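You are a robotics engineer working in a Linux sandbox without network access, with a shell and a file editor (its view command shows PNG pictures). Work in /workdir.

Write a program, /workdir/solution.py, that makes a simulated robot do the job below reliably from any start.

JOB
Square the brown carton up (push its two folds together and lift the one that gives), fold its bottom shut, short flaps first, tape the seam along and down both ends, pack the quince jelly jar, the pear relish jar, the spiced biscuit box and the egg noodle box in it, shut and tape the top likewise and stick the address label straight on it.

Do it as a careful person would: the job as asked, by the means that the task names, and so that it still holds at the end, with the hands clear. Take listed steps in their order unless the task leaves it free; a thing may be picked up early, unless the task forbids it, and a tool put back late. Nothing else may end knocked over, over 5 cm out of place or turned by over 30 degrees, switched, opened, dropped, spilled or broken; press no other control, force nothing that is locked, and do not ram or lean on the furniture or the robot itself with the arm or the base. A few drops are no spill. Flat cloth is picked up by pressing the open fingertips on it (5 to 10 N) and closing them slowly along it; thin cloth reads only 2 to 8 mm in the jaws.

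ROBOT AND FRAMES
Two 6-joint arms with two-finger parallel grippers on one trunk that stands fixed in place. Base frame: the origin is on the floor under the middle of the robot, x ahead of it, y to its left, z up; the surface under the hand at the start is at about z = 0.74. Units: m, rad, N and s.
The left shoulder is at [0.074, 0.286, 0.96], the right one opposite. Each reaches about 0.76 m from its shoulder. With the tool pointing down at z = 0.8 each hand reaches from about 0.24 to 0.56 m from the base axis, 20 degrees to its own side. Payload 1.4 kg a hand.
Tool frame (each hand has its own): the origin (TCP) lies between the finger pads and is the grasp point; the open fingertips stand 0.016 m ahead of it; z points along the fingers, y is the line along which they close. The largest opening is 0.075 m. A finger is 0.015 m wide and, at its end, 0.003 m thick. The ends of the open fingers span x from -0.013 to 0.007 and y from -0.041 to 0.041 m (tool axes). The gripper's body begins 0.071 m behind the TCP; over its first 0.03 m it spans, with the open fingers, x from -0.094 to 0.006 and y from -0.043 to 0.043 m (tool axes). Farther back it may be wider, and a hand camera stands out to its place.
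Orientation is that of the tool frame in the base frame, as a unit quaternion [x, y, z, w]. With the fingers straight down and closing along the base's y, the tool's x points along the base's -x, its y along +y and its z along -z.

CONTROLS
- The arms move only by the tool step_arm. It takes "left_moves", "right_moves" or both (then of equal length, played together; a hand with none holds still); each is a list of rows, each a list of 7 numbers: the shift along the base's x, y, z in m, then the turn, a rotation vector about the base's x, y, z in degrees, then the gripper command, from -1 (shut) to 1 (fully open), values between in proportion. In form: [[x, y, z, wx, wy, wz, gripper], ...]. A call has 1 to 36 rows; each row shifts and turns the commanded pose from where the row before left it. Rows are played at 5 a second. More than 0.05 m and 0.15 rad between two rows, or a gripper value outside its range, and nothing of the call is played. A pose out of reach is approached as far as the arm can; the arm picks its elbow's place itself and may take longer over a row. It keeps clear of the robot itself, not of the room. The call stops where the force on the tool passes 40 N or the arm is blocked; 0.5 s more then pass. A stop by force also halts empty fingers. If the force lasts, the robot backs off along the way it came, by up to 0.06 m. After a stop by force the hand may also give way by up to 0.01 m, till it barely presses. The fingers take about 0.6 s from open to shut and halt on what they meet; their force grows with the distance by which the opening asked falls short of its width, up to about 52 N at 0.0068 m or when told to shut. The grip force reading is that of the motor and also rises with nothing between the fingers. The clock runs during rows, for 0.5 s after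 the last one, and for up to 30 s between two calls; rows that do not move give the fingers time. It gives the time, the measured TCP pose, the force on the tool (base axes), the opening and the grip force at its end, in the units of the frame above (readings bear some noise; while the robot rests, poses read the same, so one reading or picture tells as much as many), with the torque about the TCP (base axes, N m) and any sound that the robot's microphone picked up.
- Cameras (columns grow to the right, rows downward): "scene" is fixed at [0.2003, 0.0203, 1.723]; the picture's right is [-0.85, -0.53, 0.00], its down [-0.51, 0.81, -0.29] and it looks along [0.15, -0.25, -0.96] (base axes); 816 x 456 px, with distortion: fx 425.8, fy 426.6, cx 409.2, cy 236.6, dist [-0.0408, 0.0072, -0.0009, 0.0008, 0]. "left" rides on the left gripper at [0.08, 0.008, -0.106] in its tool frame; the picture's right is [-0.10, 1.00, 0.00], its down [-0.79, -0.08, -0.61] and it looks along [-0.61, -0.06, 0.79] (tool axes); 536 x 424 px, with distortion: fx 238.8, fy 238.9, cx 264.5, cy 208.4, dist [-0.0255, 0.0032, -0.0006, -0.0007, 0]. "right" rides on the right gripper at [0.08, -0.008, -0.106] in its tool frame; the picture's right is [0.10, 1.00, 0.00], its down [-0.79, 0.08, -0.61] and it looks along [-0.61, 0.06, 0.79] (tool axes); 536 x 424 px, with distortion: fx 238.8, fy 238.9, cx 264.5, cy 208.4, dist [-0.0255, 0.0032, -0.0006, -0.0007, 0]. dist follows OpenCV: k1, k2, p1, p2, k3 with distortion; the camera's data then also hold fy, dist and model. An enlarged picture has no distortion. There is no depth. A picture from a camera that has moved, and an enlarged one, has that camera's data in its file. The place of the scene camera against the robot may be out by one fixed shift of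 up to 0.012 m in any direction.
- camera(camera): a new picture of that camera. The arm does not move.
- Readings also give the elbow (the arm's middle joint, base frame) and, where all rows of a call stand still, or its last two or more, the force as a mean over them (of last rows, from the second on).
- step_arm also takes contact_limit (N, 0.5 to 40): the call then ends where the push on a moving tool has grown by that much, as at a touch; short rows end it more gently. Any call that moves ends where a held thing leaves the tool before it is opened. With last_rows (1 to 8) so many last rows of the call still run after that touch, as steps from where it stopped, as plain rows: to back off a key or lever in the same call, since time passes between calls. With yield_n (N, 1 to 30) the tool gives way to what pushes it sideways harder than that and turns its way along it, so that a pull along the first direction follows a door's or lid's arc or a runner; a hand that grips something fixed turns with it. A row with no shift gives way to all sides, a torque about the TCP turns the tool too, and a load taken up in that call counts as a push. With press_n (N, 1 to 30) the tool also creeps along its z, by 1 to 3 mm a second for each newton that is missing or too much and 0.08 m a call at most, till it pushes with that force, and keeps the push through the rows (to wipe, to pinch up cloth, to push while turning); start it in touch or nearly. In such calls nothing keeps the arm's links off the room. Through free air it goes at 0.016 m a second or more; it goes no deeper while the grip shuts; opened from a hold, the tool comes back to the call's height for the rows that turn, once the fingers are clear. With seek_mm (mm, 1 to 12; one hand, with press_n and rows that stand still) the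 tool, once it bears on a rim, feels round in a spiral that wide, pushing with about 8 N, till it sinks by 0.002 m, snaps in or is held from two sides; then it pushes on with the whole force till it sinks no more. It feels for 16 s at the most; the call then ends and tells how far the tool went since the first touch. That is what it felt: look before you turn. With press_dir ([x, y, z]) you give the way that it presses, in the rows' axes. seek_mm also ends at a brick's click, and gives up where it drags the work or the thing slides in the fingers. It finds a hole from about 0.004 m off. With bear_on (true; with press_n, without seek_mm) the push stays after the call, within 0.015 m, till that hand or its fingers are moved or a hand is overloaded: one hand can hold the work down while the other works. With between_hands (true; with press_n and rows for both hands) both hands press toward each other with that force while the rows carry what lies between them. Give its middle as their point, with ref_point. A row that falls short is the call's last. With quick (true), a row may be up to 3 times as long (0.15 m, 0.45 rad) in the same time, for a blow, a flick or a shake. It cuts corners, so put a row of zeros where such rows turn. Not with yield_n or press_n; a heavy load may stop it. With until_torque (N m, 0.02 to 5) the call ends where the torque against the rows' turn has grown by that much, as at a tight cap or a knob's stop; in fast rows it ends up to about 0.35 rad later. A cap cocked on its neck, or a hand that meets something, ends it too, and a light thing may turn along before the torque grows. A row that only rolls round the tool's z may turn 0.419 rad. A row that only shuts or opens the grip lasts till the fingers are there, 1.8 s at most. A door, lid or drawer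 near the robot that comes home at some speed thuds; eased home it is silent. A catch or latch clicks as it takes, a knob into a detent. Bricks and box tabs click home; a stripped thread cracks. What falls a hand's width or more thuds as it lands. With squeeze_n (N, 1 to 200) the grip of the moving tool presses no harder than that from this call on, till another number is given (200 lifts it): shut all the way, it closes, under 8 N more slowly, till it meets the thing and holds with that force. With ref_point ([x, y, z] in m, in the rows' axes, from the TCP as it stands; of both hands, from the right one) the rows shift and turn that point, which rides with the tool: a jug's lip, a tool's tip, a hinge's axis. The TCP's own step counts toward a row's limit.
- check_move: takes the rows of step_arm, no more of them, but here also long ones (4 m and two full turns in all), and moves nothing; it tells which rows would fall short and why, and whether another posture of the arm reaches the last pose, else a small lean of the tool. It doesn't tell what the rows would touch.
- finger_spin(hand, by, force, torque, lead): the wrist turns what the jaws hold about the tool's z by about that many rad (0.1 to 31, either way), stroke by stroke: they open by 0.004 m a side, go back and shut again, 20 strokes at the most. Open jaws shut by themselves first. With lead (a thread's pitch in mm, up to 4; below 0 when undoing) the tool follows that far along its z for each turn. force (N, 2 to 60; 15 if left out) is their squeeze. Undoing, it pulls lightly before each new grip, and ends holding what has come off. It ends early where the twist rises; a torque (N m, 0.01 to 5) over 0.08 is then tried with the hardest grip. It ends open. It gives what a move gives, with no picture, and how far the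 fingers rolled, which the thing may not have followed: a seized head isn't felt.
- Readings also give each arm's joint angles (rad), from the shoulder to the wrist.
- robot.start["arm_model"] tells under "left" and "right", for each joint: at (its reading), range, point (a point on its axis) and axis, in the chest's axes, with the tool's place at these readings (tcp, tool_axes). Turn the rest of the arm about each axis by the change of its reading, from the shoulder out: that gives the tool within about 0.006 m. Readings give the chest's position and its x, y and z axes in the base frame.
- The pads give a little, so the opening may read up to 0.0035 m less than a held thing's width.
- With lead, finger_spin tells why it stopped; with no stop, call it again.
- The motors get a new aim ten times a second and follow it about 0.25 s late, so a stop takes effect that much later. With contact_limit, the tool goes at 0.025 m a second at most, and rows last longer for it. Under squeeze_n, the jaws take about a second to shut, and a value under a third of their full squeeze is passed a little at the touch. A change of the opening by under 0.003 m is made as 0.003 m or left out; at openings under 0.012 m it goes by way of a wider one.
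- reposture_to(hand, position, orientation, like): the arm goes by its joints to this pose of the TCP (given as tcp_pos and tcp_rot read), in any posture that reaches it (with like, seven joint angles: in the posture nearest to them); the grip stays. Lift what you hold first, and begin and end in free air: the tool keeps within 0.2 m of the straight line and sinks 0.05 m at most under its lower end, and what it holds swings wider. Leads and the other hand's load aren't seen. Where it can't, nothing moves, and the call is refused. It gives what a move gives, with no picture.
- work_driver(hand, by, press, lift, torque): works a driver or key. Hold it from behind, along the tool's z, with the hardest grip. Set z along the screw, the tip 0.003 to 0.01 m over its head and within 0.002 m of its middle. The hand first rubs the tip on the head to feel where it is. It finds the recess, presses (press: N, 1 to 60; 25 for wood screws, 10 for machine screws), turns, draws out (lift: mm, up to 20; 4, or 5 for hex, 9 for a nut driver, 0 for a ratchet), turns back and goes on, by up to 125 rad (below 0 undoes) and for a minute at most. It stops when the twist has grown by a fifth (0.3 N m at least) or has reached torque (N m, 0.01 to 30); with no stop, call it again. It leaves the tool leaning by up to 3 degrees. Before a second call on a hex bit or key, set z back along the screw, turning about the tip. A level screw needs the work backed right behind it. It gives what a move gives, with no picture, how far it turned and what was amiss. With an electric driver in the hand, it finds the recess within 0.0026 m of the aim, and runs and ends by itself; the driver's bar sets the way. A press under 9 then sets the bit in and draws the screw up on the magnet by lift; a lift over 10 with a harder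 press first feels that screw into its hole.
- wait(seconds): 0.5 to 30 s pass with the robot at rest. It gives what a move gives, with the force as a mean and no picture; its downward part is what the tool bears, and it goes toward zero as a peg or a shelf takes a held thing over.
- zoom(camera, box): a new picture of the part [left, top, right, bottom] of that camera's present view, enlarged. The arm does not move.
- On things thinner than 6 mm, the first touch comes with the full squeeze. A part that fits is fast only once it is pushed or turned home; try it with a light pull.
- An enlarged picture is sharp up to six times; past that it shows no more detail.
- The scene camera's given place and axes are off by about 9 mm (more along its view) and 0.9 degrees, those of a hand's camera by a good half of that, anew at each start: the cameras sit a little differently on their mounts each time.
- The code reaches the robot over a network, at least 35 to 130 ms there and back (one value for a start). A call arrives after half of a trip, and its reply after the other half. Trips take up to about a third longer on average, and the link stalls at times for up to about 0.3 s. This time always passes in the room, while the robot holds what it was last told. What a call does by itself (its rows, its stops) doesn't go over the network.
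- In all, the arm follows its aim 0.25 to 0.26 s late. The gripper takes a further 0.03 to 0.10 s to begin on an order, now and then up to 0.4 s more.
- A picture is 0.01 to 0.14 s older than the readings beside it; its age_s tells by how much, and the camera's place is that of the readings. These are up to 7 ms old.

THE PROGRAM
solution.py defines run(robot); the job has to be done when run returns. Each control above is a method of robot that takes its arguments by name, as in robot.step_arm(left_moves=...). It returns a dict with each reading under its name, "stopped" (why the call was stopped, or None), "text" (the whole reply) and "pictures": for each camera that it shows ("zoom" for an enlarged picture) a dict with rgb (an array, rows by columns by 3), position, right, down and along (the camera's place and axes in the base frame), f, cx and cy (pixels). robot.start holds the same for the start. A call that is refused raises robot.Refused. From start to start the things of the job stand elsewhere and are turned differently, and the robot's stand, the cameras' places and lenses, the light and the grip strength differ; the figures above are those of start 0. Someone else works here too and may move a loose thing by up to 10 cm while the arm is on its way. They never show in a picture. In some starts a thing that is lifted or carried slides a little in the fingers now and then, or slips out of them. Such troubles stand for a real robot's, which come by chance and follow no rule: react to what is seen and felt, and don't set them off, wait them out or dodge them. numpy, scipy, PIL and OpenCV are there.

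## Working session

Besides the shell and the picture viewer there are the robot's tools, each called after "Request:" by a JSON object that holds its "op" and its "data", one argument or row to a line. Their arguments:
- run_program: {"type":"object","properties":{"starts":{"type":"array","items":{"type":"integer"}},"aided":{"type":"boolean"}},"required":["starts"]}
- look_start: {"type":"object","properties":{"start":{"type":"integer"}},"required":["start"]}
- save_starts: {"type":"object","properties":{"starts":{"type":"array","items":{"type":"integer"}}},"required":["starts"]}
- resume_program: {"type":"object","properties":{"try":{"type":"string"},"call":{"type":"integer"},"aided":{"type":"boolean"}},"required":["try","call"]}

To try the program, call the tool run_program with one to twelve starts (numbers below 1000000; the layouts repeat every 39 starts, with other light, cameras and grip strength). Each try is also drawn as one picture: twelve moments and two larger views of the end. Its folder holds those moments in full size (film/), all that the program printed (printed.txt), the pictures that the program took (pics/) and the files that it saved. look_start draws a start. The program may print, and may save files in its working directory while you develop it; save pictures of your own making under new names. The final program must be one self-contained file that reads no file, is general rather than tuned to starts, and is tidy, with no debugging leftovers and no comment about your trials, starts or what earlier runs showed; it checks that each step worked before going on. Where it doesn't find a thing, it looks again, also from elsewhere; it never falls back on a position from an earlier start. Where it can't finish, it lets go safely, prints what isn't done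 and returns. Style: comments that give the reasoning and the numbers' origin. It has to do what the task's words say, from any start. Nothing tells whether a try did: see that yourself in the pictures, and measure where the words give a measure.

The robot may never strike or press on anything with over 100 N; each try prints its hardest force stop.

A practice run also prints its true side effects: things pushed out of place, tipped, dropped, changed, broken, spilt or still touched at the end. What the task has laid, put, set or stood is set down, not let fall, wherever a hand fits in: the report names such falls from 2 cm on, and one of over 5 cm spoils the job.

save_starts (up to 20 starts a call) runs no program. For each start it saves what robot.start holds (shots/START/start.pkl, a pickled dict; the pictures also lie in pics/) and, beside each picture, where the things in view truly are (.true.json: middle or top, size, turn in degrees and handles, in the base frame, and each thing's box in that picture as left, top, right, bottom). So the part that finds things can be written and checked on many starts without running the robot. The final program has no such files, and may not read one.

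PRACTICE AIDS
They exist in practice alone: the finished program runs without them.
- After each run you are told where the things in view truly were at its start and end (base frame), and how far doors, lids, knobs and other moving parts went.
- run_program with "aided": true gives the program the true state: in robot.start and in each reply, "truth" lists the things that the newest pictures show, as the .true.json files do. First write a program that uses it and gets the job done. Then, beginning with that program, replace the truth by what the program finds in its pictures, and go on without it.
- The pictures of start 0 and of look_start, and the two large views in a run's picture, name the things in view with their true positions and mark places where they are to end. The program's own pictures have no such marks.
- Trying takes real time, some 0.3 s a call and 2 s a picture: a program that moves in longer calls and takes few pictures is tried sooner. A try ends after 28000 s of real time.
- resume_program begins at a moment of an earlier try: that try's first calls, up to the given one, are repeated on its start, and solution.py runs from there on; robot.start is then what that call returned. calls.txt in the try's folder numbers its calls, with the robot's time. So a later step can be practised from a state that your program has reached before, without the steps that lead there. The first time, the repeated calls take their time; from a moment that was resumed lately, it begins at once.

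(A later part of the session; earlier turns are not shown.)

```bash
cd /workdir && cat src/i_flaps.py
```

```text
# ---------------------------------------------------------------- handling the carton by its flaps

TIPPED = 43
SPRUNG = 40  # where a long flap rests that was folded flat and let go
BACK = Pose(-0.045 * Z)  # a hand's way in to a pinch and out of it


def work_place(shop):
    """The frame on the table where the carton stands: between the boards, in both hands' reach."""
    board, x = shop.board.pose, max(0.42, shop.front(-0.18) + 0.095)
    y = board.p[1] + (x - board.p[0]) * board.R[1, 1] / board.R[0, 1]
    return level(x, np.clip(-0.18, y - 0.33, y - 0.26), -90, TABLE)


def pinches(alongs, slants, depth=0.014):
    """Poses of a hand in a flap's frame: so far along the free edge, the fingers slanting by so much toward +x."""
    return [Pose((along, 0, FLAP - depth), axes(vec(sin(slant), 0, -cos(slant)), y=sign * Y))
            for along in alongs for slant in slants for sign in (1, -1)]


def tipped(carton, angle):
    """A lying carton with its near end raised by an angle, about the far edge that it rests on."""
    edge = carton.pose @ vec(0, 0, -DEEP - (0.002 if carton.floored else FLAP))
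    return carton.but(pose=carton.pose.turned(rot(carton.pose.R[:, 0], -angle), vec(*edge[:2], TABLE)))


def take_flap(shop, arm, side, grips, later, tip=0, mate=True):
    """Pinch a flap with the best of the grips; later(carton) lists the states that the hand will follow.

    With tip, the hand comes from so much above, and its lower finger tips the carton up to suit."""
    rig = shop.rig

    def closing(grip, share):
        start, end = (tipped(shop.carton, angle).flap(side) for angle in (share * tip, tip))
        edge = vec(grip.p[0], 0, FLAP)
        return Pose(start @ edge + end.R @ (grip.p - edge + (1 - share) * 0.0004 * tip * Y), end.R @ grip.R)

    for _ in range(4):
        now, width = shop.carton.without(side), 0.036 + 0.0005 * tip
        states = [(state.flap(side), state.without(side)) for state in later(tipped(shop.carton, tip))]
        grip = shop.choose(arm, [(grip, [(closing(grip, 0), width, *now), (closing(grip, 0) @ BACK, width, *now)]
                                  + [(frame @ grip, 0, *shapes) for frame, shapes in states]) for grip in grips], mate=mate)
        shop.go(arm, closing(grip, 0) @ BACK, grip=width)
        if shop.carton_moved(**{side: 5}):
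            continue
        rig.move(arm, closing(grip, 0), step=0.012)
        rig.settle(arm)
        rig.move(arm, *(closing(grip, share) for share in steps(0, 1, 2 / (8 + tip))), grip=0.008)
        rig.move(arm, arm.target, grip=0, rows=4, squeeze_n=25)
        shop.note("pinch")
        if 0.001 < arm.width < 0.006:
            shop.carton, arm.pinch = tipped(shop.carton, tip), (side, grip)
            return grip
        let_go(shop, arm)
        shop.see_carton(arm, shift=0.02, **{side: 10})
    raise Trouble(f"the {arm.name} hand does not get hold of the carton's {side} flap")


def let_go(shop, arm, opening=0.025):
    arm.pinch = None
    shop.rig.move(arm, arm.target, grip=opening, rows=3)
    shop.rig.move(arm, arm.target @ BACK, step=0.012)


def swing(shop, arm, angle, press=3):
    """Turn the pinched flap about its crease, pressing down so that the light carton stays put."""
    side, grip = arm.pinch
    angles = steps(shop.carton.folds[side], angle, 7)
    shop.rig.move(arm, *(shop.carton.flap(side, each) @ grip for each in angles), force=-press * Z)
    shop.carton = shop.carton.but(**{side: angle})


def leaning(carton, angle):
    """A standing carton leaning toward the robot by an angle, about the near edge that it rests on."""
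    edge = carton.flap("near").p
    return carton.but(pose=carton.pose.turned(rot(carton.pose.R[:, 0], angle), vec(*edge[:2], TABLE)))


def stand_up(shop, place):
    """Lift the lying carton by its upper flap, and stand it on a place with that flap up."""
    rig, right = shop.rig, shop.right

    def carried(carton, count=3):
        """The wrist cannot point straight down so far out. So it lands the carton leaning, and bends the flap to right it."""
        end = carton.but(pose=place).resting()
        states = [(carton.but(pose=carton.pose.toward(leaning(end, 16).pose, share)), share) for share in steps(0, 1, 1 / count)]
        return ([state.but(pose=state.pose + (TABLE - state.lowest + 0.025 * sin(180 * share) ** 0.5) * Z) for state, share in states]
                + [leaning(end, angle).but(far=12 - 0.75 * angle) for angle in steps(16, 0, 40 / count)])

    if not shop.carton.lying:
        return
    shop.maybe = [shop.carton.but(pose=place).resting(), shop.carton]
    middle = -WIDE * sin(shop.carton.skew)  # over its centre of mass, or it would swing in the jaws
    grip = take_flap(shop, right, "far", pinches([middle], range(-40, 41, 10)), carried, TIPPED)
    rig.move(right, *(state.flap("far") @ grip for state in carried(shop.carton, 16)))
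    rig.move(right, right.target, force=-1.5 * Z, rows=2)
    shop.carton = shop.maybe[0]
    shop.note("stood")
    rig.move(right, right.target + 0.01 * shop.carton.pose.R[:, 1], grip=0.055, rows=8)
    let_go(shop, right, 0.055)
    if shop.see_carton(shop.left, guesses=shop.maybe, shift=0.012, skew=4, far=5).lying:
        raise Trouble("the carton does not stand")


def take_short(shop, side, skews=()):
    """The right hand pinches a short flap toward its near end, so that it can then bend it and skew the carton."""
    sign = 1 if side == "right" else -1
    grips = pinches([0.04 * sign, 0.03 * sign, 0.02 * sign], range(0, -41 * sign, -10 * sign), 0.012)
    placed_at = shop.carton.but(pose=work_place(shop)).resting() if skews else shop.carton
    return take_flap(shop, shop.right, side, grips, lambda carton: [placed_at.but(skew=skew) for skew in skews]
                     + [placed_at.but(skew=0, **{side: angle}) for angle in (28, 56)])


def at_work(shop):
    off = work_place(shop).inv() @ shop.carton.pose
    return norm(off.p[:2]) < 0.012 and abs(heading(off.R[:, 0])) < 4


def draw_to_work(shop, skews=(0,)):
    """Draw the standing carton onto the work place by its right flap, which the hand then still holds."""
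    right = shop.right
    take_short(shop, "right", skews)
    for _ in range(3):
        if at_work(shop):
            break
        start, end = shop.carton, shop.carton.but(pose=work_place(shop)).resting()
        shop.maybe = [start.but(pose=start.pose.toward(end.pose, share)) for share in (1, 0.5, 0)]
        lag = start.flap("right").inv() @ right.target
        shop.rig.move(right, *(start.but(pose=start.pose.toward(end.pose, share)).flap("right") @ lag
                               for share in steps(0, 1, 0.15)), step=0.012)
        shop.see_carton(guesses=[end], skew=0.01 if end.floored else 3, right=3)


def square_up(shop):
    """Skew the standing carton the other way, till it springs back to square and no farther."""
    rig, left, right = shop.rig, shop.left, shop.right
    skews = (20, 0, -25, -46)
    draw_to_work(shop, (*skews, -58))
    shop.maybe = [shop.carton.but(skew=skew) for skew in (0, 20, 40, -20)]

    def shear(skew):
        states = [shop.carton.but(skew=each) for each in steps(shop.carton.skew, skew, 6)]
        rig.play({arm: [arm.solve(state.flap(arm.pinch[0]) @ arm.pinch[1]) for state in states] for arm in rig.arms})
        rig.settle(left, right, within=0.003)
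        shop.carton = states[-1]

    # The creases yield beyond some 40 degrees, take their set within seconds, and end at 45.
    for seconds in (8, 12, 16, 20):
        if abs(shop.carton.skew) < 3:
            break
        take_flap(shop, left, "near", pinches((0.06, 0.04, 0.02), range(-70, -39, 5), 0.012),
                  lambda carton: [carton.but(skew=skew) for skew in skews], mate=False)
        back = shop.carton.skew < 0
        shear(45 if back else -45)
        rig.move(right, right.target.turned(rot(Z, 0 if back else 12), right.target.p), rows=3)
        shop.note("over")
        rig.robot.wait(seconds=1 if back else seconds)
        shear(0)
        left.pinch = None
        rig.move(left, left.target, grip=0.04, rows=4)
        rig.move(left, left.target + 0.04 * Z, step=0.015)
        shop.park(left)
        shop.see_carton(left, skew=5)
    if abs(shop.carton.skew) > 6:
        raise Trouble("the carton does not stay square")


def start_folds(shop):
    """Bend the short flaps in between the long ones. Pushed from upright, they would catch on their edges."""
    right = shop.right
    if not right.pinch and not at_work(shop):
        draw_to_work(shop)
    for side in ("right", "left"):
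        shop.maybe = [shop.carton, shop.carton.but(**{side: 25})]
        if shop.carton.folds[side] < 12:
            if not right.pinch:
                take_short(shop, side)
            swing(shop, right, 56, 4)
            shop.note("prefold")
            swing(shop, right, 26, 2)
        if right.pinch:
            let_go(shop, right)
        if shop.see_carton(skew=2, **{side: 10}).folds[side] < 10:
            raise Trouble(f"the {side} flap does not stay bent")


def side_pinches(side):
    """The left hand's pinches at the left end of a long flap, from where it can fold it."""
    sign = 1 if side == "far" else -1
    return pinches([-0.082 * sign, -0.075 * sign], [slant * sign for slant in (40, 50, 60, 70, 80)], 0.018)


def on_flap(carton, side, angle, R, at, along, out=0.055, gap=0.0):
    """The pose with axes R whose point at lies on a flap's outer face, so far along and out from its crease."""
    return at_point(carton.flap(side, angle) @ vec(along, SHEET / 2 + gap, out), R, at)


def over_far_half(carton):
    """The right hand's axes on the flaps: leaning away from the robot, it leaves the near flap room to pass."""
    return carton.pose.R @ axes(vec(0, sin(24), -cos(24)), x=-Y)


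def press_shorts(shop):
    """Push both short flaps flat, one against the other, and leave them under the right hand's two fingers."""
    rig, left, right = shop.rig, shop.left, shop.right
    outer = vec(-0.001, -0.038, TIP[2])

    def by_right(angle, gap=0.0):
        # On its way the fingertip slips some 4 mm toward the crease, so it is aimed that much beyond its place.
        return on_flap(shop.carton, "right", angle, over_far_half(shop.carton), outer, -0.02, 0.061, gap)

    def by_left(angle, gap=0.0, key=None):
        azimuth, tilt, roll, along = key or chosen
        R = lean(heading(shop.carton.pose.R[:, 0]) + azimuth, tilt, roll)
        return on_flap(shop.carton, "left", angle, R, foremost(R, -shop.carton.flap("left", angle).R[:, 1]), along, 0.045, gap)

    for _ in range(4):
        longs = [shop.carton.leaf(side) for side in ("near", "far")]
        keys = itertools.product((-10, 0, 10, 20), (40, 50, 60, 70), (-30, 0, 30), (-0.03, -0.015, 0))
        chosen = shop.choose(left, [(key, [(by_left(angle, gap, key), 0, *longs) for angle, gap in ((25, 0.015), (55, 0), (92, 0))])
                                    for key in keys], mate=[shop.mate(left, by_right(90), WIDEST)])
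        shop.go(right, by_right(shop.carton.folds["right"], 0.015), grip=WIDEST)
        shop.go(left, by_left(shop.carton.folds["left"], 0.015), grip=0)
        if not shop.carton_moved(left=5, right=5):
            break
    paths, forces = {}, {}
    # From 44 degrees on the left flap goes first, or its edge would meet the right hand's inner finger.
    for arm, side, by, at in ((left, "left", by_left, TIP), (right, "right", by_right, outer)):
        rest = shop.carton.folds[side]
        halfway = max(rest - 5, 44)
        angles = np.interp(steps(-0.15, 1, 0.04), (0, 0.25, 0.55, 0.65, 1),
                           (rest - 5, halfway, *[92 if arm is left else halfway] * 2, 92))
        paths[arm] = [arm.solve(by(angle)) for angle in angles]
        forces[arm] = [(at, -np.interp(angle - rest, (0, 30), (0, 2.5)) * shop.carton.flap(side, angle).R[:, 1]) for angle in angles]
    rig.play(paths, forces)
    shop.note("shorts")
    rig.play({right: [right.goal], left: left.line(left.target + 0.02 * Z, rows=3)}, {right: (TIP, -4.5 * Z)})
    rig.move(left, left.target + 0.03 * Z - 0.07 * shop.carton.pose.R[:, 0])
    rig.settle(right)
    shop.carton = shop.carton.but(left=90, right=90)
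    # Each finger overlaps its flap by 11 mm; a flap that is 5 degrees short of flat bars the long ones.
    off = shop.see_carton(skew=2, left=10, right=10).pose.inv() @ right.tip
    log('OFF', off.round(4))
    if abs(off[0]) > 0.007 or off[2] > 0.007:
        raise Trouble("the short flaps are not flat")


def fold_long(shop, side):
    """Fold a long flap nearly flat by its left end, which the left hand then still holds."""
    left, rest, grips = shop.left, shop.carton.folds[side], side_pinches(side)
    # The farther it is folded, the lower the wrist comes down over the label's feeder.
    options = [(grip, [(shop.carton.flap(side, 75) @ grip, 0, *shop.carton.without(side))]) for grip in grips]
    end = 75 if shop.rank(left, options)[0] > 0.6 else 67
    take_flap(shop, left, side, grips, lambda carton: [carton.but(**{side: angle}) for angle in (40, end)])
    swing(shop, left, max(rest, 36))
    shop.note("part")
    if norm(left.pose.p - left.target.p) > 0.012:
        swing(shop, left, rest, 0)
        let_go(shop, left)
        raise Trouble(f"a short flap bars the {side} one")
    swing(shop, left, end)
    shop.note("folded")


def folding_states(carton):
    """How the flaps stand when they are let go, stage by stage."""
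    return [carton.but(**dict(zip(SIDES, folds))) for folds in (
        (52, 52, 0, 0), (25, 25, 0, 0), (52, 30, 0, 0), (88, 88, SPRUNG, 0), (88, 88, SPRUNG, SPRUNG), (88, 88, 62, 62))]


def fold_shut(shop):
    """Fold both long flaps over the short ones, which they then lock down even where they spring back."""
    rig, left, right = shop.rig, shop.left, shop.right
    if shop.carton.folds["far"] > 20:
        hold_longs(shop)
        return
    if shop.carton.folds["near"] < 20:
        shop.maybe = folding_states(shop.carton)[:3]
        press_shorts(shop)
    shop.maybe = folding_states(shop.carton)[:4]
    fold_long(shop, "near")
    # The right hand changes from the short flaps to the near one, which now holds them down.
    R = over_far_half(shop.carton)
    nearly, flat = (on_flap(shop.carton, "near", angle, R, foremost(R, -Z), -0.05, 0.045)
                    for angle in (shop.carton.folds["near"] - 2, 90))
    if right.force:
        rig.move(right, right.target + 0.05 * Z, step=0.02)
        rig.move(right, nearly + 0.03 * Z, grip=0)
    else:
        shop.go(right, nearly + 0.03 * Z, grip=0)
    rig.move(right, nearly, force=-2 * Z, step=0.01)
    let_go(shop, left, 0.012)
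    rig.move(right, flat, force=-8 * Z, rows=4)
    shop.carton = shop.carton.but(near=90)
    shop.see_carton(near=5)
    shop.maybe = folding_states(shop.carton)[3:]
    fold_long(shop, "far")
    swing(shop, left, 45, 1)
    let_go(shop, left)
    shop.see_carton(far=10)
    hold_longs(shop)


def sprung_states(carton):
    """The carton with its long flaps flat, and as they may rise when they are not held."""
    return [carton.but(left=90, right=90, near=near, far=far) for near, far in ((90, 90), (70, 70), (45, 45), (90, 50), (50, 90))]


def seen_flat(shop):
    flat = min(shop.see_carton(guesses=sprung_states(shop.carton), near=3, far=3).folds.values()) > 80
    if flat:
        shop.carton = sprung_states(shop.carton)[0]
    return flat


def hold_longs(shop):
    """Come down on the long flaps with a finger on each, and follow them till they are flat."""
    rig, left, carton = shop.rig, shop.left, shop.carton

    def hand(R, share):
        near, far = (carton.flap(side, share * 90 + (1 - share) * carton.folds[side]) @ vec(0, SHEET / 2, 0.048) for side in ("near", "far"))
        point = vec(*(near + far)[:2] / 2, max(near[2], far[2])) - 0.045 * carton.pose.R[:, 0]
        return at_point(point, R, vec(0.006, 0, TIP[2])), min(WIDEST, norm((far - near)[:2]) - 0.004)

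    R = shop.choose(left, [(R, [(*hand(R, 1), *carton.walls), (hand(R, 0)[0] + 0.035 * Z, WIDEST)])
                           for R in (lean(heading(carton.pose.R[:, 0]), tilt) for tilt in (45, 55, 65, 72))])
    shop.go(left, hand(R, 0)[0] + 0.035 * Z, grip=hand(R, 0)[1] + 0.004 * (carton.folds["near"] > 80))
    rig.settle(left)
    rig.move(left, hand(R, 0)[0], step=0.01)
    rig.move(left, *(hand(R, share)[0] for share in steps(0, 1, 0.12)), grip=hand(R, 1)[1], force=-8 * Z)
    shop.carton = carton.but(near=90, far=90)
    if shop.right.force:
        rig.move(shop.right, shop.right.target @ Pose(-0.08 * Z), step=0.02)
    shop.note("held")
    if left.pose.p[2] < left.target.p[2] - 0.015:
        shop.maybe = folding_states(carton)
        raise Trouble("the long flaps are not under the left hand")
    if not seen_flat(shop):
        raise Trouble("the left hand does not hold the long flaps flat")
```

```bash
cd /workdir && cat src/g_shop.py
```

```text
# ---------------------------------------------------------------- the robot at its table

def lean(azimuth, tilt, roll=0):
    """Tool axes that point tilt degrees off straight down toward an azimuth; unrolled, the camera is behind."""
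    ahead = rot(Z, azimuth) @ X
    return axes(ahead * sin(tilt) - Z * cos(tilt), x=-ahead * cos(tilt) - Z * sin(tilt)) @ rot(Z, -roll)


def at_point(point, R, at):
    """The pose with axes R that brings its point at to a point of the room."""
    return Pose(point - R @ at, R)


def foremost(R, direction, width=0.0):
    """The point of the fingers' ends (tool axes) that leads when they go in a direction."""
    corners = np.array([[x, y * (width / 2 + 0.003), TIP[2]] for x in (-0.008, 0.006) for y in (1, -1)])
    ahead = corners @ R.T @ direction
    return corners[ahead > ahead.max() - 0.0005].mean(0)


def bearing(arm, point):
    return heading(point - vec(0.06, -0.3 * arm.side, 0))


def steps(start, end, step):
    """Values after start up to end, at most step apart."""
    return np.linspace(start, end, 2 + int(abs(end - start) / step))[1:]


SEEN = 0.3  # share of its edges from which a thing counts as found; chance fits stay below it


class Shop:
    """The robot and what it knows of the things before it."""

    def __init__(self, robot):
        self.rig = Rig(robot)
        self.left, self.right = self.rig.arms
        self.goods = [packet("the biscuit box", "teal", (0.075, 0.048, 0.056), (0.075, 0.056, 0.048), (0.056, 0.048, 0.075)),
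                      packet("the noodle box", "purple", (0.06, 0.044, 0.066), (0.066, 0.06, 0.044), (0.066, 0.044, 0.06)),
                      jar(), jar()]
        self.feeder = Thing("the label feeder", FEEDER, ("white", 0.075, LABEL[:2]), period=360)
        self.gun = Thing("the tape gun", GUN, ("blue", 0.045, (0.12, 0.035), -0.094, -0.0175), period=360,
                         weight=5.4, middle=(0.005, 0, 0.029))
        self.card = Thing("the card", CARD, None)
        self.board = slab("the parts board", (0.21, 0.33, 0.008))
        self.gun_board = slab("the tape gun's board", (0.15, 0.33, 0.008))
        self.things = [*self.goods, self.feeder, self.gun, self.card, self.board, self.gun_board]
        self.carton = self.edge = self.gun_home = self.label_plan = None
        self.maybe = []  # the states that the carton may be left in, should the present step break off
        self.shunned = []  # the arms and postures in which the robot has stopped during that step

    def room(self, *without):
        """The shapes of all things but the carton and those named."""
        return [shape for thing in self.things if thing not in without for shape in thing.shapes]

    def all(self, *without):
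        return self.room(*without) + (self.carton.shapes if self.carton else [])

    def other(self, arm):
        return self.left if arm is self.right else self.right

    def mate(self, arm, pose=None, width=None):
        """Balls round the other arm, as it stands or with its hand in a pose."""
        other = self.other(arm)
        balls = np.vstack(arm_balls(other, other.goal if pose is None else other.solve(pose), width))
        balls[-15:, 3] += 0.018  # the robot keeps the arms farther off each other's wrists and links
        return balls

    def floor_under(self, place):
        spot = vec(*place[:2], TABLE + 0.004, 0)[None]
        return BOARD if min(board.shapes[0].gaps(spot) for board in (self.board, self.gun_board)) < 0 else TABLE

    # ---- moving

    def rank(self, arm, options, boxes=None, mate=True):
        """The score and key of the option (key, stations) that leaves the joints and the hand the most room.

        A station is a pose, the jaws' opening, and the boxes that the fingertips may touch in it.
        mate says if the other arm stays as it stands, or lists its balls station by station.
        The score is 1 or more where there is room enough, and below 0 where the hand would brush something."""
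        boxes = self.room() if boxes is None else boxes
        mates = mate if isinstance(mate, list) else [self.mate(arm) if mate else None]
        reached = []
        for key, stations in options:
            postures = [inverse(arm.side, pose) for pose, *_ in stations]
            reached.append((min(map(arm.room, postures)), key, stations, postures))
        best = -0.6, None
        for room, key, stations, postures in sorted(reached, key=lambda r: -r[0]):
            score = 1.0 + min(room, 0.4) if room > 0.15 else 1.15 * room / 0.15
            for q, (_, width, *touched), others in zip(postures, stations, itertools.cycle(mates)):
                if room < 0 or score <= best[0]:
                    break
                gap = clearance(arm, q, boxes, others, width, [TABLE_TOP, *touched])
                score = min(score, 1.0 + 10 * (gap - 0.012) if gap > 0.012 else gap / 0.012)
            else:
                score -= 0.15 * sum(which is arm and np.abs(postures - q).max(1).min() < 0.15 for which, q in self.shunned)
                best = max(best, (score, key), key=lambda b: b[0])
        return best

    def choose(self, arm, options, boxes=None, mate=True):
        self.score, key = self.rank(arm, options, boxes, mate)
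        if key is None:
            raise Trouble(f"the {arm.name} hand has no room to work")
        return key

    def go(self, arm, goal, grip=None):
        """Take a hand through free air to a pose or to joint angles; grip is set on the way."""
        end = arm.solve(goal) if isinstance(goal, Pose) else goal
        if arm.adrift:
            self.rig.take_aim(arm)
        grip0, arm.grip = arm.grip, max(arm.grip, grip or 0)
        try:
            way = find_way(arm, arm.goal, end, [TABLE_TOP, *self.all()], self.mate(arm))
        finally:
            arm.grip = grip0
        path = [q for a, b in zip(way, way[1:]) for q in joint_line(arm.side, a, b) + [b]]
        self.rig.play({arm: path}, grips=None if grip is None else {arm: grip})

    def go_both(self, goal, grip):
        """Take each hand to its goal(arm); the left makes way first if it is where the right has to go."""
        if ball_gap(self.mate(self.left, goal(self.right), grip), self.mate(self.right)) < 0.03:
            self.park(self.left)
        for arm in (self.right, self.left):
            self.go(arm, goal(arm), grip)

    def back_off(self, arm):
        """Draw a hand away from what it may touch: up, back or between, whichever is the clearest."""
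        boxes, others = [TABLE_TOP, *self.all()], self.mate(arm)
        back, out = -arm.target.R[:, 2], rot(Z, bearing(arm, arm.target.p)) @ X
        ways = [0.04 * unit(way) for way in (Z, back, Z + 0.9 * back, Z - out, Z + 0.6 * X, Z - arm.side * Y)]

        def ease(way):
            postures = [inverse(arm.side, arm.target + way * share) for share in (0.3, 0.6, 1)]
            if min(map(arm.room, postures)) < 0:
                return -9
            return sum(min(0.03, clearance(arm, q, boxes, others)) for q in postures)

        for wanted in (0.04, 0.015, 0.015, 0.015):
            best = int(np.argmax([ease(way) for way in ways]))
            if ease(ways[best]) == -9 or clearance(arm, arm.goal, boxes, others) > wanted:
                return
            try:
                self.rig.move(arm, arm.target + ways[best], step=0.01)
            except Stopped:
                del ways[best]

    def park(self, arm):
        self.go(arm, PARKED + arm.offset)

    def face(self, arm, point, distance=0.2, turned=0):
        """Point a free hand at a place, which its camera then sees above the fingers."""
        options = []
        for azimuth in range(-40, 41, 20):
            for tilt in (15, 30, 45, 60):
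                R = lean(bearing(arm, point) + turned + azimuth, tilt)
                options += [(pose, [(pose, arm.grip)]) for pose in (at_point(point, R @ rot(Z, a), distance * Z) for a in (-90, 0, 90))]
        self.go(arm, self.choose(arm, options, self.all()))

    # ---- looking

    def glance(self, point, radius):
        """Pictures of a place by each camera that has it in view; the scene's is enlarged."""
        views = []
        for arm in (None, *self.rig.arms):
            lens = self.rig.preview(arm)
            middle, depth = lens.project(point), (point - lens.pose.p) @ lens.pose.R[:, 2]
            half = radius * lens.f / max(depth, 0.05)
            if depth > 0.03 and (np.abs(middle - np.divide(lens.size, 2)) < np.divide(lens.size, 2) + half / 2).all():
                box = np.r_[np.maximum(middle - half, 0), np.minimum(middle + half, lens.size)]
                if arm is None or depth < 0.6:
                    views.append(self.rig.look(arm, None if arm else box))
        return views

    def viewpoints(self, point, arms):
        """Pictures of a place as the cameras stand, and then more and more by the free arms."""
        views = self.glance(point, 0.2)
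        yield views
        for turned in (0, -45, 45):
            for arm in arms:
                try:
                    self.face(arm, point, 0.24, turned)
                except Trouble:
                    continue
                views = views + self.glance(point, 0.2)
                yield views

    def survey(self):
        """Calibrate, and find the table's front edge and all that stands on it."""
        views = calibrate(self.rig)
        table = colour_map(views, "table", TABLE)
        self.edge = level(*border(table, 1.2, 0.1, 0.5)[0], TABLE)
        # The card stands beyond the boards, which are 0.33 m deep.
        line, rise = border(colour_map(views, "card", TABLE) - table, 0.42, self.front(0) + 0.3, self.front(0) + 0.6)
        self.card.pose = level(*line, TABLE) if rise > 0.25 else None
        flat = Thing("the carton", [block((0.325, 0.238, 0.009), "tan")], ("tan", 0.009, (0.325, 0.238)), TABLE)
        # Where a thing is not found in the pictures so far, the hands look over the table part by part.
        places = [(arm, vec(x, y, TABLE)) for x in (0.42, 0.6)
                  for arm, y in ((self.right, -0.55), (self.left, 0.1), (self.right, -0.2))]
        for thing in (self.feeder, self.gun, *self.goods, self.board, self.gun_board, flat):
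            on_it = {self.board: [self.feeder, *self.goods], self.gun_board: [self.gun]}.get(thing)
            near = (np.mean([each.pose.p for each in on_it], 0), 0.08) if on_it else ()
            near = (self.feeder.pose.p, 0.33) if thing in self.goods else near
            while not (fit := thing.seek(views, self.room(), *near)) or fit.quality < SEEN:
                if not places:
                    raise Trouble(f"{thing.name} is not to be seen")
                arm, place = places.pop(0)
                self.face(arm, place, 0.3)
                views += self.glance(place, 0.25)
            thing.put(fit)
        # Flat, the carton lies on a long wall to the left and a short one to the right, 2 degrees from shut.
        x, y, yaw = flat.place
        pose = level(x, y, wrap(yaw + 90, 180) - 90) @ Pose(-DEEP / 2 * Y, rot(X, 90))
        self.carton = Carton(pose, 88).resting()

    def front(self, y):
        """The x of the table's front edge."""
        return (self.edge.p @ self.edge.R[:, 0] - y * self.edge.R[1, 0]) / self.edge.R[0, 0]

    def find(self, thing, *arms):
        """Look where a thing is now, with the free arms if need be; True if it is where it was."""
        before, others = thing.place, self.all(thing)
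        for views in self.viewpoints(thing.pose.p, arms):
            fit = thing.fit(views, before, others)
            if fit.quality < 1.5 * SEEN:
                sought = thing.seek(views, others, before, 0.3)
                fit = sought if sought and sought.evidence > 1.2 * fit.evidence else fit
            if thing.weight and thing.floor != self.floor_under(fit.values):
                thing.floor = self.floor_under(fit.values)
                fit = thing.fit(views, fit.values, others)
            self.fit = fit
            if fit.quality > SEEN and fit.doubt[:2].max() < 0.002:
                thing.put(fit)
                return norm(fit.values[:2] - before[:2]) < 0.015
        raise Trouble(f"{thing.name} is not to be seen")

    def see_held(self, arm):
        """Look how a thing lies in the jaws, in whose plane it may have slid; False if it is not there."""
        thing, hold = arm.load, arm.hold

        def slid(values):
            return Pose((values[0], 0, values[1]), rot(Y, values[2])) @ hold

        views, arm.held = self.glance(arm.pose @ hold @ thing.middle, 0.2), arm.held[:0]
        for spread in (vec(0.003, 0.003, 3), vec(0.012, 0.01, 12)):
            fit = self.fit = Fit(lambda values: moved(arm.pose @ slid(values), thing.parts), np.zeros(3), spread, views, self.all(), 0.005)
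            if fit.quality > 1.3 * SEEN:
                break
        arm.carry(thing, slid(fit.values) if fit.quality > SEEN else hold)
        return fit.quality > SEEN

    def fit_carton(self, guess, views, shift, skew, folds):
        """Fit a carton's place (within about shift), its skew and its flaps (within so many degrees)."""
        spread = [shift, shift, 400 * shift, skew] + [folds.get(side, 0.01) for side in SIDES]
        fit = Fit(lambda values: guess.varied(*values).shapes, np.zeros(8), spread, views, self.room(), 0.01)
        fit.carton = guess.varied(*fit.values)
        return fit

    def seek_carton(self, guesses, views, shift, skew, folds):
        """The fit of the first guess, unless another is clearly better. While all are poor, it looks ever farther off."""
        ring = [0.075 * vec(cos(angle), sin(angle), 0) for angle in range(0, 360, 45)]
        best = None
        for spread, shifts, enough in ((shift, [0], 1.6), (0.02, [0], 1.5), (0.04, [0], 1.3), (0.025, ring, 0)):
            for guess, by in itertools.product(guesses, shifts):
                fit = self.fit_carton(guess.but(pose=guess.pose + by), views, spread, skew, folds)
                fit.merit = fit.quality - 0.04 * (guess is not guesses[0]) - 0.04 * (spread != shift)
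                best = fit if best is None or fit.merit > best.merit else best
            if best.quality > enough * SEEN:
                break
        return best

    def see_carton(self, *arms, guesses=(), shift=0.008, skew=0.01, **folds):
        """Look how the carton is now, with the free arms if need be; it is like one of the guesses, or as it was."""
        guesses = guesses or [self.carton]
        for views in self.viewpoints(np.mean([guess.pose @ (-0.3 * DEEP * Z) for guess in guesses], 0), arms):
            fit = self.seek_carton(guesses, views, shift, skew, folds)
            if fit.quality > 1.3 * SEEN and fit.doubt[:2].max() < 0.002 and fit.doubt[2:4].max() < 1.5:
                break
        self.fit = fit
        if fit.quality < SEEN:
            raise Trouble("the carton is not to be seen")
        self.carton = fit.carton
        return self.carton

    def carton_moved(self, *arms, **folds):
        """A last look before the carton is touched."""
        before = self.carton.pose
        return norm(self.see_carton(*arms, **folds).pose.p - before.p) > 0.008
```

```bash
cd /workdir && cat src/d_space.py; cat /tmp/tru.py; cat tools/dryck.py; cat src/z_dev.py
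```

```text
# ---------------------------------------------------------------- keeping clear
# The arms are covered with balls (rows of x, y, z, radius) and the room with boxes.

class Box:
    """A block, as an obstacle and as a part of what the cameras look for; paint is its colour."""

    def __init__(self, pose, size, paint=None):
        self.pose, self.half, self.paint = pose, np.asarray(size, float) / 2, paint

    def beyond(self, points):
        return np.abs(points) - self.half

    def gaps(self, balls):
        beyond = self.beyond((balls[:, :3] - self.pose.p) @ self.pose.R)
        return np.linalg.norm(np.maximum(beyond, 0), axis=1) + np.minimum(beyond.max(1), 0) - balls[:, 3]

    def corners(self):
        return self.pose @ (self.half * [[x, y, z] for x in (-1, 1) for y in (-1, 1) for z in (-1, 1)])

    def balls(self):
        """Balls that about fill it."""
        radius = max(0.012, self.half.min())
        spans = np.maximum(self.half - radius, 0)
        grid = np.stack(np.meshgrid(*(np.linspace(-s, s, 1 + math.ceil(s / radius) * 2) for s in spans)), -1).reshape(-1, 3)
        grid = grid[self.beyond(grid)[:, 0] < 1e-4 - min(radius, self.half[0])]
        return np.column_stack([self.pose @ grid, np.full(len(grid), radius)])

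    def edges(self, eye, spacing):
        """Points on the edges, as shares of the half sizes, and the edges' directions."""
        points, along = [], []
        for k in range(3):
            count = int(2 * self.half[k] / spacing)
            for a, b in ((1, 1), (1, -1), (-1, 1), (-1, -1)):
                points += [np.roll([(2 * i + 1) / count - 1, a, b], k) for i in range(count)]
                along += [self.pose.R[:, k]] * count
        return np.array(points), np.array(along)

    def spans(self, eye, rays):
        """Where rays enter and leave each pair of faces, and the normals where they enter."""
        sign = np.copysign(1, rays)
        normals = -sign[:, :, None] * np.eye(3)
        return (-sign * self.half - eye) / (rays + 1e-12), (sign * self.half - eye) / (rays + 1e-12), normals

    def cast(self, eye, rays):
        """How far unit rays go till they meet it (9 m if they do not), and its normal there."""
        enter, leave, normals = self.spans(self.pose.inv() @ eye, rays @ self.pose.R)
        depth = enter.max(1)
        return (np.where((depth < leave.min(1)) & (depth > 0), depth, 9),
                normals[np.arange(len(rays)), enter.argmax(1)] @ self.pose.R.T)


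class Can(Box):
    """A cylinder about its z axis."""

    def __init__(self, pose, radius, height, paint=None):
        super().__init__(pose, (2 * radius, 2 * radius, height), paint)

    def beyond(self, points):
        return np.column_stack([np.hypot(points[:, 0], points[:, 1]), np.abs(points[:, 2])]) - self.half[1:]

    def edges(self, eye, spacing):
        eye = self.pose.inv() @ eye
        graze = math.acos(min(1, self.half[0] / math.hypot(eye[0], eye[1])))
        count = int(2 * self.half[2] / spacing)
        rims = [(a, z, 0) for z in (-1, 1) for a in np.arange(0, 2 * math.pi, spacing / self.half[0])]
        sides = [(math.atan2(eye[1], eye[0]) + a, (2 * i + 1) / count - 1, 1)
                 for a in (-graze, graze) for i in range(count)]
        angle, z, upright = np.array(rims + sides).T
        along = np.column_stack([-np.sin(angle) * (1 - upright), np.cos(angle) * (1 - upright), upright])
        return np.column_stack([np.cos(angle), np.sin(angle), z]), along @ self.pose.R.T

    def spans(self, eye, rays):
        enter, leave, normals = super().spans(eye, rays)
        flat = (rays[:, :2] ** 2).sum(1) + 1e-12
        middle = -rays[:, :2] @ eye[:2] / flat
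        square = middle ** 2 - (eye[:2] @ eye[:2] - self.half[0] ** 2) / flat
        half = np.copysign(np.sqrt(np.abs(square)), square)
        enter[:, :2], leave[:, :2] = (middle - half)[:, None], (middle + half)[:, None]
        normals[:, 0] = (eye + enter[:, :1] * rays) * (1, 1, 0) / self.half[0]
        return enter, leave, normals


TABLE_TOP = Box(Pose((0.7, 0, TABLE - 0.05)), (1.05, 3, 0.1))
CHEST = Box(Pose((0, 0, 0.85)), (0.33, 0.8, 0.14))  # with the margin that check_move shows round it


def string_of(start, end, radius, count):
    return np.column_stack([np.linspace(start, end, count), np.full(count, radius)])


def placed(pose, balls):
    return np.column_stack([pose @ balls[:, :3], balls[:, 3]])


# A finger is a flat triangle, straight along x = 0.006: its z, how far it spans toward -x, and
# half its thickness. The inner face is at y = 0.
FINGER = np.vstack([string_of((0.006 - half, half, z), (half - span, half, z), half, 2 + int(span / 0.018))
                    for z, span, half in ((0.0145, 0.008, 0.0015), (0.007, 0.014, 0.002), (0, 0.02, 0.0025),
                                          (-0.01, 0.029, 0.004), (-0.02, 0.038, 0.005), (-0.03, 0.049, 0.007),
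                                          (-0.042, 0.062, 0.009), (-0.063, 0.096, 0.0125))])
PALM = np.vstack([string_of((-0.082, y, -0.085), (-0.008, y, -0.085), 0.016, 5) for y in (-0.03, 0, 0.03)]
                 + [string_of((-0.044, 0, -0.11), (-0.044, 0, -0.14), 0.032, 2), [[-0.083, 0, -0.103, 0.017]],
                    string_of((0, 0, -0.125), (0.06, 0, -0.125), 0.011, 4), [[0.085, 0, -0.12, 0.021]]])


def hand_balls(width):
    finger = FINGER + (0, width / 2, 0, 0)
    return np.vstack([finger, finger * (1, -1, 1, 1), PALM])


def arm_balls(arm, q, width=None):
    """Balls round the hand, what it holds, the wrist and the forearm; and round the upper arm."""
    points, spins, tool = chain(arm.side, q)
    hand = placed(tool, np.vstack([hand_balls(arm.grip if width is None else width), arm.held]))
    wrist = string_of(points[4] - 0.03 * spins[4], points[4] + 0.03 * spins[4], 0.036, 3)
    return (np.vstack([hand, wrist, string_of(points[3], points[2], 0.05, 6)]),
            string_of(points[1], points[2], 0.05, 6))


def ball_gap(these, those):
    return (np.linalg.norm(these[:, None, :3] - those[:, :3], axis=2) - these[:, 3:] - those[:, 3]).min()


def clearance(arm, q, boxes, others=None, width=None, touched=()):
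    """The least gap between the arm and the boxes, the robot's body, its own upper arm and the balls others.

    The fingertips may meet the boxes touched; from there on the gap has to open like a cone."""
    balls, upper = arm_balls(arm, q, width)
    gaps = [box.gaps(balls).min() for box in boxes] + [ball_gap(balls[:-6], upper) + 0.02]
    if CHEST.gaps(balls).min() < 0.05:
        # The robot halts an arm before its body, and goes by the motors' readings in that: it is a hard limit.
        gap = CHEST.gaps(arm_balls(arm, q - arm.offset, width)[0]).min()
        gaps.append(0.012 + min(gap, 5 * gap))
    if others is not None:
        near = others[np.linalg.norm(others[:, :3] - balls[0, :3], axis=1) < 0.6]
        gaps += [ball_gap(balls, near) - 0.01] if len(near) else []
    behind = np.ones(len(balls))
    behind[:2 * len(FINGER)] = np.tile(TIP[2] - FINGER[:, 2], 2)
    gaps += [(box.gaps(balls) * np.maximum(1, 0.07 / behind))[behind > 0.02].min() for box in touched]
    return min(gaps)


def find_way(arm, start, end, boxes, others, margin=0.03):
    """Joint-space corners of a free way from start to end (RRT-Connect, then shortened).

    It keeps the margin off everything, less only as it nears an end that is itself closer."""
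    reach = vec(0.45, 0.4, 0.35, 0.22, 0.18, 0.1 + 0.15 * bool(len(arm.held)))  # m of travel per rad
    ends = [(q, clearance(arm, q, boxes, others) - 0.003) for q in (start, end)]

    def free(q):
        wanted = min([margin] + [gap + 5 * margin * norm((q - at) * reach) for at, gap in ends])
        return clearance(arm, q, boxes, others) >= wanted

    def open_between(a, b):
        count = 1 + int(norm((b - a) * reach) / 0.015)
        return all(free(a + (b - a) * k / count) for k in sorted(range(1, count + 1), key=lambda k: -(k & -k)))

    if open_between(start, end):
        return [start, end]
    chance = np.random.default_rng(int(1e6 * abs(start.sum())))
    trees = [[[start]], [[end]]]
    for attempt in range(500):
        mine, theirs = trees[attempt % 2], trees[1 - attempt % 2]
        aim = start + (end - start) * chance.random() + chance.normal(size=6) * chance.uniform(0.03, 0.2) / reach
        aim = np.clip(aim, RANGE[:, 0] + arm.offset, RANGE[:, 1] + arm.offset)
        branch = min(mine, key=lambda b: norm((b[-1] - aim) * reach))
        new = branch[-1] + (aim - branch[-1]) * min(1, 0.12 / norm((aim - branch[-1]) * reach))
        if not open_between(branch[-1], new):
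            continue
        mine.append(branch + [new])
        meeting = min(theirs, key=lambda b: norm((b[-1] - new) * reach))
        if open_between(new, meeting[-1]):
            way = (mine[-1] + meeting[::-1])[::-1 if attempt % 2 else 1]
            short = [0]
            while short[-1] < len(way) - 1:
                short.append(next((k for k in range(len(way) - 1, short[-1] + 1, -1)
                                   if open_between(way[short[-1]], way[k])), short[-1] + 1))
            return [way[k] for k in short]
    if margin > 0.005:
        return find_way(arm, start, end, boxes, others, margin / 2.5)
    raise Trouble(f"the {arm.name} arm finds no free way")
exec(open('/workdir/tools/dryck.py').read()); Mock.reposture_to=lambda s,**k: s.rep()
import time
def fresh(run):
    s=mock(run,'find_goods')
    goods=[packet("the biscuit box", "teal", (0.075, 0.048, 0.056), (0.075, 0.056, 0.048), (0.056, 0.048, 0.075)),packet("the noodle box", "purple", (0.06, 0.044, 0.066), (0.066, 0.06, 0.044), (0.066, 0.044, 0.06)),jar(),jar()]
    for g,o in zip(goods,s.goods): g.pose,g.floor=o.pose,o.floor
    s.goods=goods; s.things[:4]=goods
    for t in s.things: t.dropped=False
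    return s
def trial(a):
    run,k,way,x,y,yaw=a
    s=fresh(run); g=s.goods[k]; g.rest(way); g.floor=s.floor_under((x,y)); g.pose=level(x,y,yaw,g.floor)
    for o in s.goods:
        if o is not g and norm(o.pose.p[:2]-(x,y))<0.07: o.pose=None
    buf=io.StringIO(); t=time.time()
    try:
        with contextlib.redirect_stdout(buf):
            for _ in range(4): pack_next(s)
        r='ok' if not any(g.pose for g in s.goods) else 'left'
    except Exception as e: r='ERR '+(str(e) if type(e).__name__=='Trouble' else traceback.format_exc()[-400:])
    return a,r,round(time.time()-t),[l[:60] for l in buf.getvalue().split('\n') if l.startswith(('right_up','relay'))]
import multiprocessing as mp
cases=[('056_start94',2,1,0.402,0.005,yaw) for yaw in (78,-102,0,180)]+[('056_start94',0,1,0.36,-0.1,30),('056_start94',0,2,0.42,0.02,100),('056_start94',1,1,0.3,-0.05,60),('056_start94',1,2,0.45,-0.08,0)]
for r in mp.get_context('fork').Pool(2).imap(trial,cases): print(r,flush=True)
"""exec me; s=mock(run,ck) gives a shop on the kinematic mock at a checkpoint"""
exec(open('/workdir/tools/dry.py').read().split("\nif __name__")[0])
G=runpy.run_path('/workdir/solution.py')['run'].__globals__; G['_register'](); G['DRY']=True; globals().update({k:v for k,v in G.items() if not k.startswith('__')})
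G['Arm'].strain=lambda s: np.zeros(6); G['Shop'].tell_apart=lambda s,*a,**k: 0; exec(open('/workdir/tools/drypatch.py').read(),G)
def mock(run,name):
    import glob
    s=pickle.load(open(sorted(glob.glob(f"/workdir/runs/{run}/ck_*_{name}.pkl"))[-1],"rb"))[0]; s.shunned=[]; mk=Mock(0); mk.shop=s; s.rig.robot=G['PX']=G['Proxy'](mk)
    rep=mk.rep
    def r2(**k):
        r=rep(**k)
        for a in s.rig.arms: r[a.name+'_joint angles']=(np.array(r[a.name+'_joint angles'])-np.insert(a.offset,2,0)).tolist()
        return r
    mk.rep=r2; return s


# ================================================================ dev harness
import glob, json, os, pickle, sys, types, traceback, time
np.set_printoptions(precision=4, suppress=True, linewidth=190)
DRY = False
_out = None


def log(*a):
    global _out
    if DRY: return print(*a)
    _out = _out or open('log.txt', 'w', buffering=1)
    print(f'[{PX.n} {PX.t:.0f}s]', *a, file=_out)


def felt(self, at=TIP):
    """The force that the hand exerts at a point given in tool axes."""
    points, spins, tool = chain(self.side, self.q)
    levers = np.cross(spins, tool @ at - points)
    return np.linalg.lstsq(levers / FRICTION[:, None], self.strain() / FRICTION, rcond=None)[0]
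Arm.felt = felt


class Proxy:
    def __init__(s, robot):
        s.r, s.start, s.n, s.T, s.t, s.Refused = robot, robot.start, 0, {}, robot.start['time_s'], robot.Refused
        s.note(robot.start)

    def note(s, rep):
        s.now = {x['name'].replace('brown carton ', ''): x for x in rep.get('truth') or []}
        s.T.update(s.now); s.t = rep.get('time_s', s.t); s.last = rep

    def __getattr__(s, name):
        def call(**kw):
            rep = getattr(s.r, name)(**kw); s.n += 1; s.note(rep)
            t = rep['text']
            if rep.get('stopped'): log('   STOP', rep['stopped'][:150], where())
            if 'out of reach' in t and name == 'step_arm':
                i = t.index('out of reach'); log('   SHORT', t[max(0, i - 12):i + 270].replace('\n', ' '), where())
            if rep.get('heard'): log('   SOUND', str(rep['heard'])[:70], where())
            return rep
        return call


def where(n=2):
    skip = ('call', 'play', 'move', 'where', '_choose', 'choose', '_see', 'note', '_note', 'settle', '_find')
    return '<' + ' '.join(f'{f.name}:{f.lineno}' for f in [f for f in traceback.extract_stack() if f.name not in skip][::-1][:n]) + '>'


def _register():
    m = sys.modules.setdefault('sol', types.ModuleType('sol'))
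    for k, v in list(globals().items()):
        if isinstance(v, type) and v.__module__ in (__name__, 'builtins', 'sol') and k not in dir(__builtins__):
            v.__module__ = 'sol'; setattr(m, k, v)


def ck(name, shop):
    if DRY: return
    _register(); rig = shop.rig; r = rig.robot; rig.robot = shop.fit = None
    for v in rig.lenses.values(): v.rgb = None
    pickle.dump((shop, name, r.n, r.T), open(f'ck_{r.n:04d}_{r.t:.1f}_{name}.pkl', 'wb')); rig.robot = r
    log(f'== ck {name}')


def truth_text():
    s = ''; x = PX.now.get('brown carton')
    if x: s += f" C={x['centre']} yaw={x['yaw']:.0f} tilt={x['tilt']}"
    for n, x in sorted(PX.now.items()):
        if 'now' in x: s += f" {''.join(w[0] for w in n.split())}={x['now']:.0f}"
    return s


def keep(view, tag):
    if not DRY: cv2.imwrite(f'k{PX.n:04d}_{tag}.jpg', view.rgb[..., ::-1], [cv2.IMWRITE_JPEG_QUALITY, 88])
    return view


def keep_fit(fit, shapes, tag):
    tiles = []
    for o in getattr(fit, 'outlines', [])[-4:]:
        v = o.view; s = 400 / max(v.size); img = cv2.resize(v.rgb, None, fx=s, fy=s, interpolation=cv2.INTER_AREA)
        for p, r in zip((v.project(o.place(shapes)[o.kept]) + .5) * s - .5, o.rim):
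            if abs(p).max() < 900: cv2.circle(img, (int(p[0] * 16), int(p[1] * 16)), 16, (255, 0, 0) if r else (0, 80, 255), -1, cv2.LINE_AA, 4)
        t = np.zeros((400, 400, 3), np.uint8); t[:img.shape[0], :img.shape[1]] = img; tiles.append(t)
    if tiles: cv2.imwrite(f'k{PX.n:04d}_{tag}.jpg', np.hstack(tiles)[..., ::-1], [cv2.IMWRITE_JPEG_QUALITY, 88])


def _note(self, tag, point=None):
    s = ''
    for a in self.rig.arms:
        s += f' {a.name[0]}: F={a.felt().round(1)} err={(1000 * (a.pose.p - a.target.p)).round()} w={a.width:.4f}'
    if not DRY:
        lens = self.rig.preview(); p = self.carton.pose @ (-0.03 * Z) if point is None else point; u = lens.project(p); h = 0.2 * lens.f / norm(p - lens.pose.p)
        box = np.r_[np.maximum(u - h, 0), np.minimum(u + h, lens.size)]
        if (box[2:] - box[:2]).min() > 20: keep(self.rig.look(None, box), tag.replace(' ', '_'))
    log('NOTE', tag, s, truth_text())
Shop.note = _note
_see0, _choose0, _find0 = Shop.see_carton, Shop.choose, Shop.find


def _see(self, *a, **k):
    if DRY:
        self.carton = (k.get('guesses') or [self.carton])[0]; return self.carton
    before, t0 = self.carton, time.process_time()
    try: return _see0(self, *a, **k)
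    finally:
        c, f = self.carton, self.fit
        keep_fit(f, f.carton.shapes, 'fit')
        log(f'SEE q={f.quality:.2f} n={len(getattr(f,"outlines",[]))} {time.process_time() - t0:.0f}s d={(1000 * (c.pose.p - before.pose.p)[:2]).round()} p={c.pose.p.round(3)} yaw={heading(c.pose.R[:, 0]):.1f} skew={c.skew:.1f} folds={[round(v) for v in c.folds.values()]} |', truth_text(), where(1))


def why(self, arm, stations, boxes=None, mate=True):
    names = {id(CHEST): 'chest', id(TABLE_TOP): 'table'}; out = []
    mates = mate if isinstance(mate, list) else [self.mate(arm) if mate else None]
    for k, (pose, width, *touched) in enumerate(stations):
        others = mates[k % len(mates)]
        q = inverse(arm.side, pose); r = arm.room(q)
        if q is None: out.append((-9, f's{k}:far')); continue
        j = np.minimum(q - RANGE[:, 0], RANGE[:, 1] - q).argmin(); out.append((r / 0.15, f's{k}:J{j + 1} {r:.2f}'))
        out.append(((0.012+min(1,5)*CHEST.gaps(arm_balls(arm, q - arm.offset, width)[0]).min()) / 0.012, f"s{k}:chest+12 {0.012+CHEST.gaps(arm_balls(arm, q - arm.offset, width)[0]).min():.3f}"))
        for b in (self.room() if boxes is None else boxes):
            g = b.gaps(arm_balls(arm, q, width)[0]).min(); out.append((g / 0.012, f's{k}:{names.get(id(b), b.paint)} {g:.3f}'))
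        for i, b in enumerate([TABLE_TOP, *touched]):
            g = clearance(arm, q, [], None, width, [b]); out.append((g / 0.012, f's{k}:touch{i - 1} {g:.3f}'))
        if others is not None: g = clearance(arm, q, [], others, width); out.append((g / 0.012, f's{k}:mate {g:.3f}'))
    out.sort(); return out[0][0], ', '.join(t for _, t in out[:3])


def _choose(self, arm, options, *a, **k):
    t = time.time(); options = list(options)
    try: key = _choose0(self, arm, options, *a, **k)
    except Trouble:
        rooms = [min(arm.room(inverse(arm.side, s[0])) for s in st) for _, st in options]
        for w in sorted(why(self, arm, options[i][1], *a, **k) for i in np.argsort(rooms)[-12:])[-3:]: log('  WHY', w[1], where(1))
        raise
    st = [s for kk, s in options if kk is key][0]; R = st[0][0].R
    log(f'choose {arm.name[0]} {self.score:.2f} #{[kk is key for kk, s in options].index(True)}/{len(options)} az={heading(R[:, 2]):.0f} tilt={math.degrees(math.acos(-R[2, 2])):.0f} x={R[:, 0].round(1)} {time.time() - t:.1f}s', why(self, arm, st, *a, **k)[1] if self.score < 0.9 else '', where(1))
    SCORES.append((where(2), self.score)); return key


def _find(self, thing, *a):
    if DRY: return True
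    before = thing.place; r = _find0(self, thing, *a)
    log(f'FIND {thing.name} q={self.fit.quality:.2f}', thing.place.round(3), 'moved', ((thing.place - before) * (1000, 1000, 1)).round(), where(1)); return r
Shop.see_carton, Shop.choose, Shop.find = _see, _choose, _find
_held0 = Shop.see_held


def _held(self, arm):
    if DRY: return True
    hold, thing = arm.hold, arm.load; r = _held0(self, arm); f = self.fit
    keep_fit(f, moved(arm.pose @ Pose((f.values[0], 0, f.values[1]), rot(Y, f.values[2])) @ hold, thing.parts), 'held')
    log(f'HELD q={f.quality:.2f} n={len(getattr(f,"outlines",[]))} slid={(f.values * (1000, 1000, 1)).round(1)} +-{(f.doubt * (1000, 1000, 1)).round(1)} w={arm.width:.4f} F={arm.felt().round(1)}', where(1)); return r
Shop.see_held = _held
SCORES = []
RESUME = '*'


def troubled(shop):
    if DRY: raise
    log('TROUBLE', traceback.format_exc()[-330:].replace('\n', ' | '))
    if shop.carton: shop.note('trouble')
_carry0, _run0 = carry_out, run
UNTIL = None


def carry_out(shop, step):
    try: ok = _carry0(shop, step)
    except Exception:
        if DRY: raise
        log(traceback.format_exc()); print('CRASH in', step.__name__, traceback.format_exc()[-300:]); raise SystemExit
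    ck(step.__name__, shop)
    if step.__name__ == UNTIL: raise SystemExit
    return ok


def run(robot):
    global PX
    PX = Proxy(robot)
    try: _run0(PX)
    except SystemExit: pass
    print(f'call {PX.n} t={PX.t:.0f}')
```

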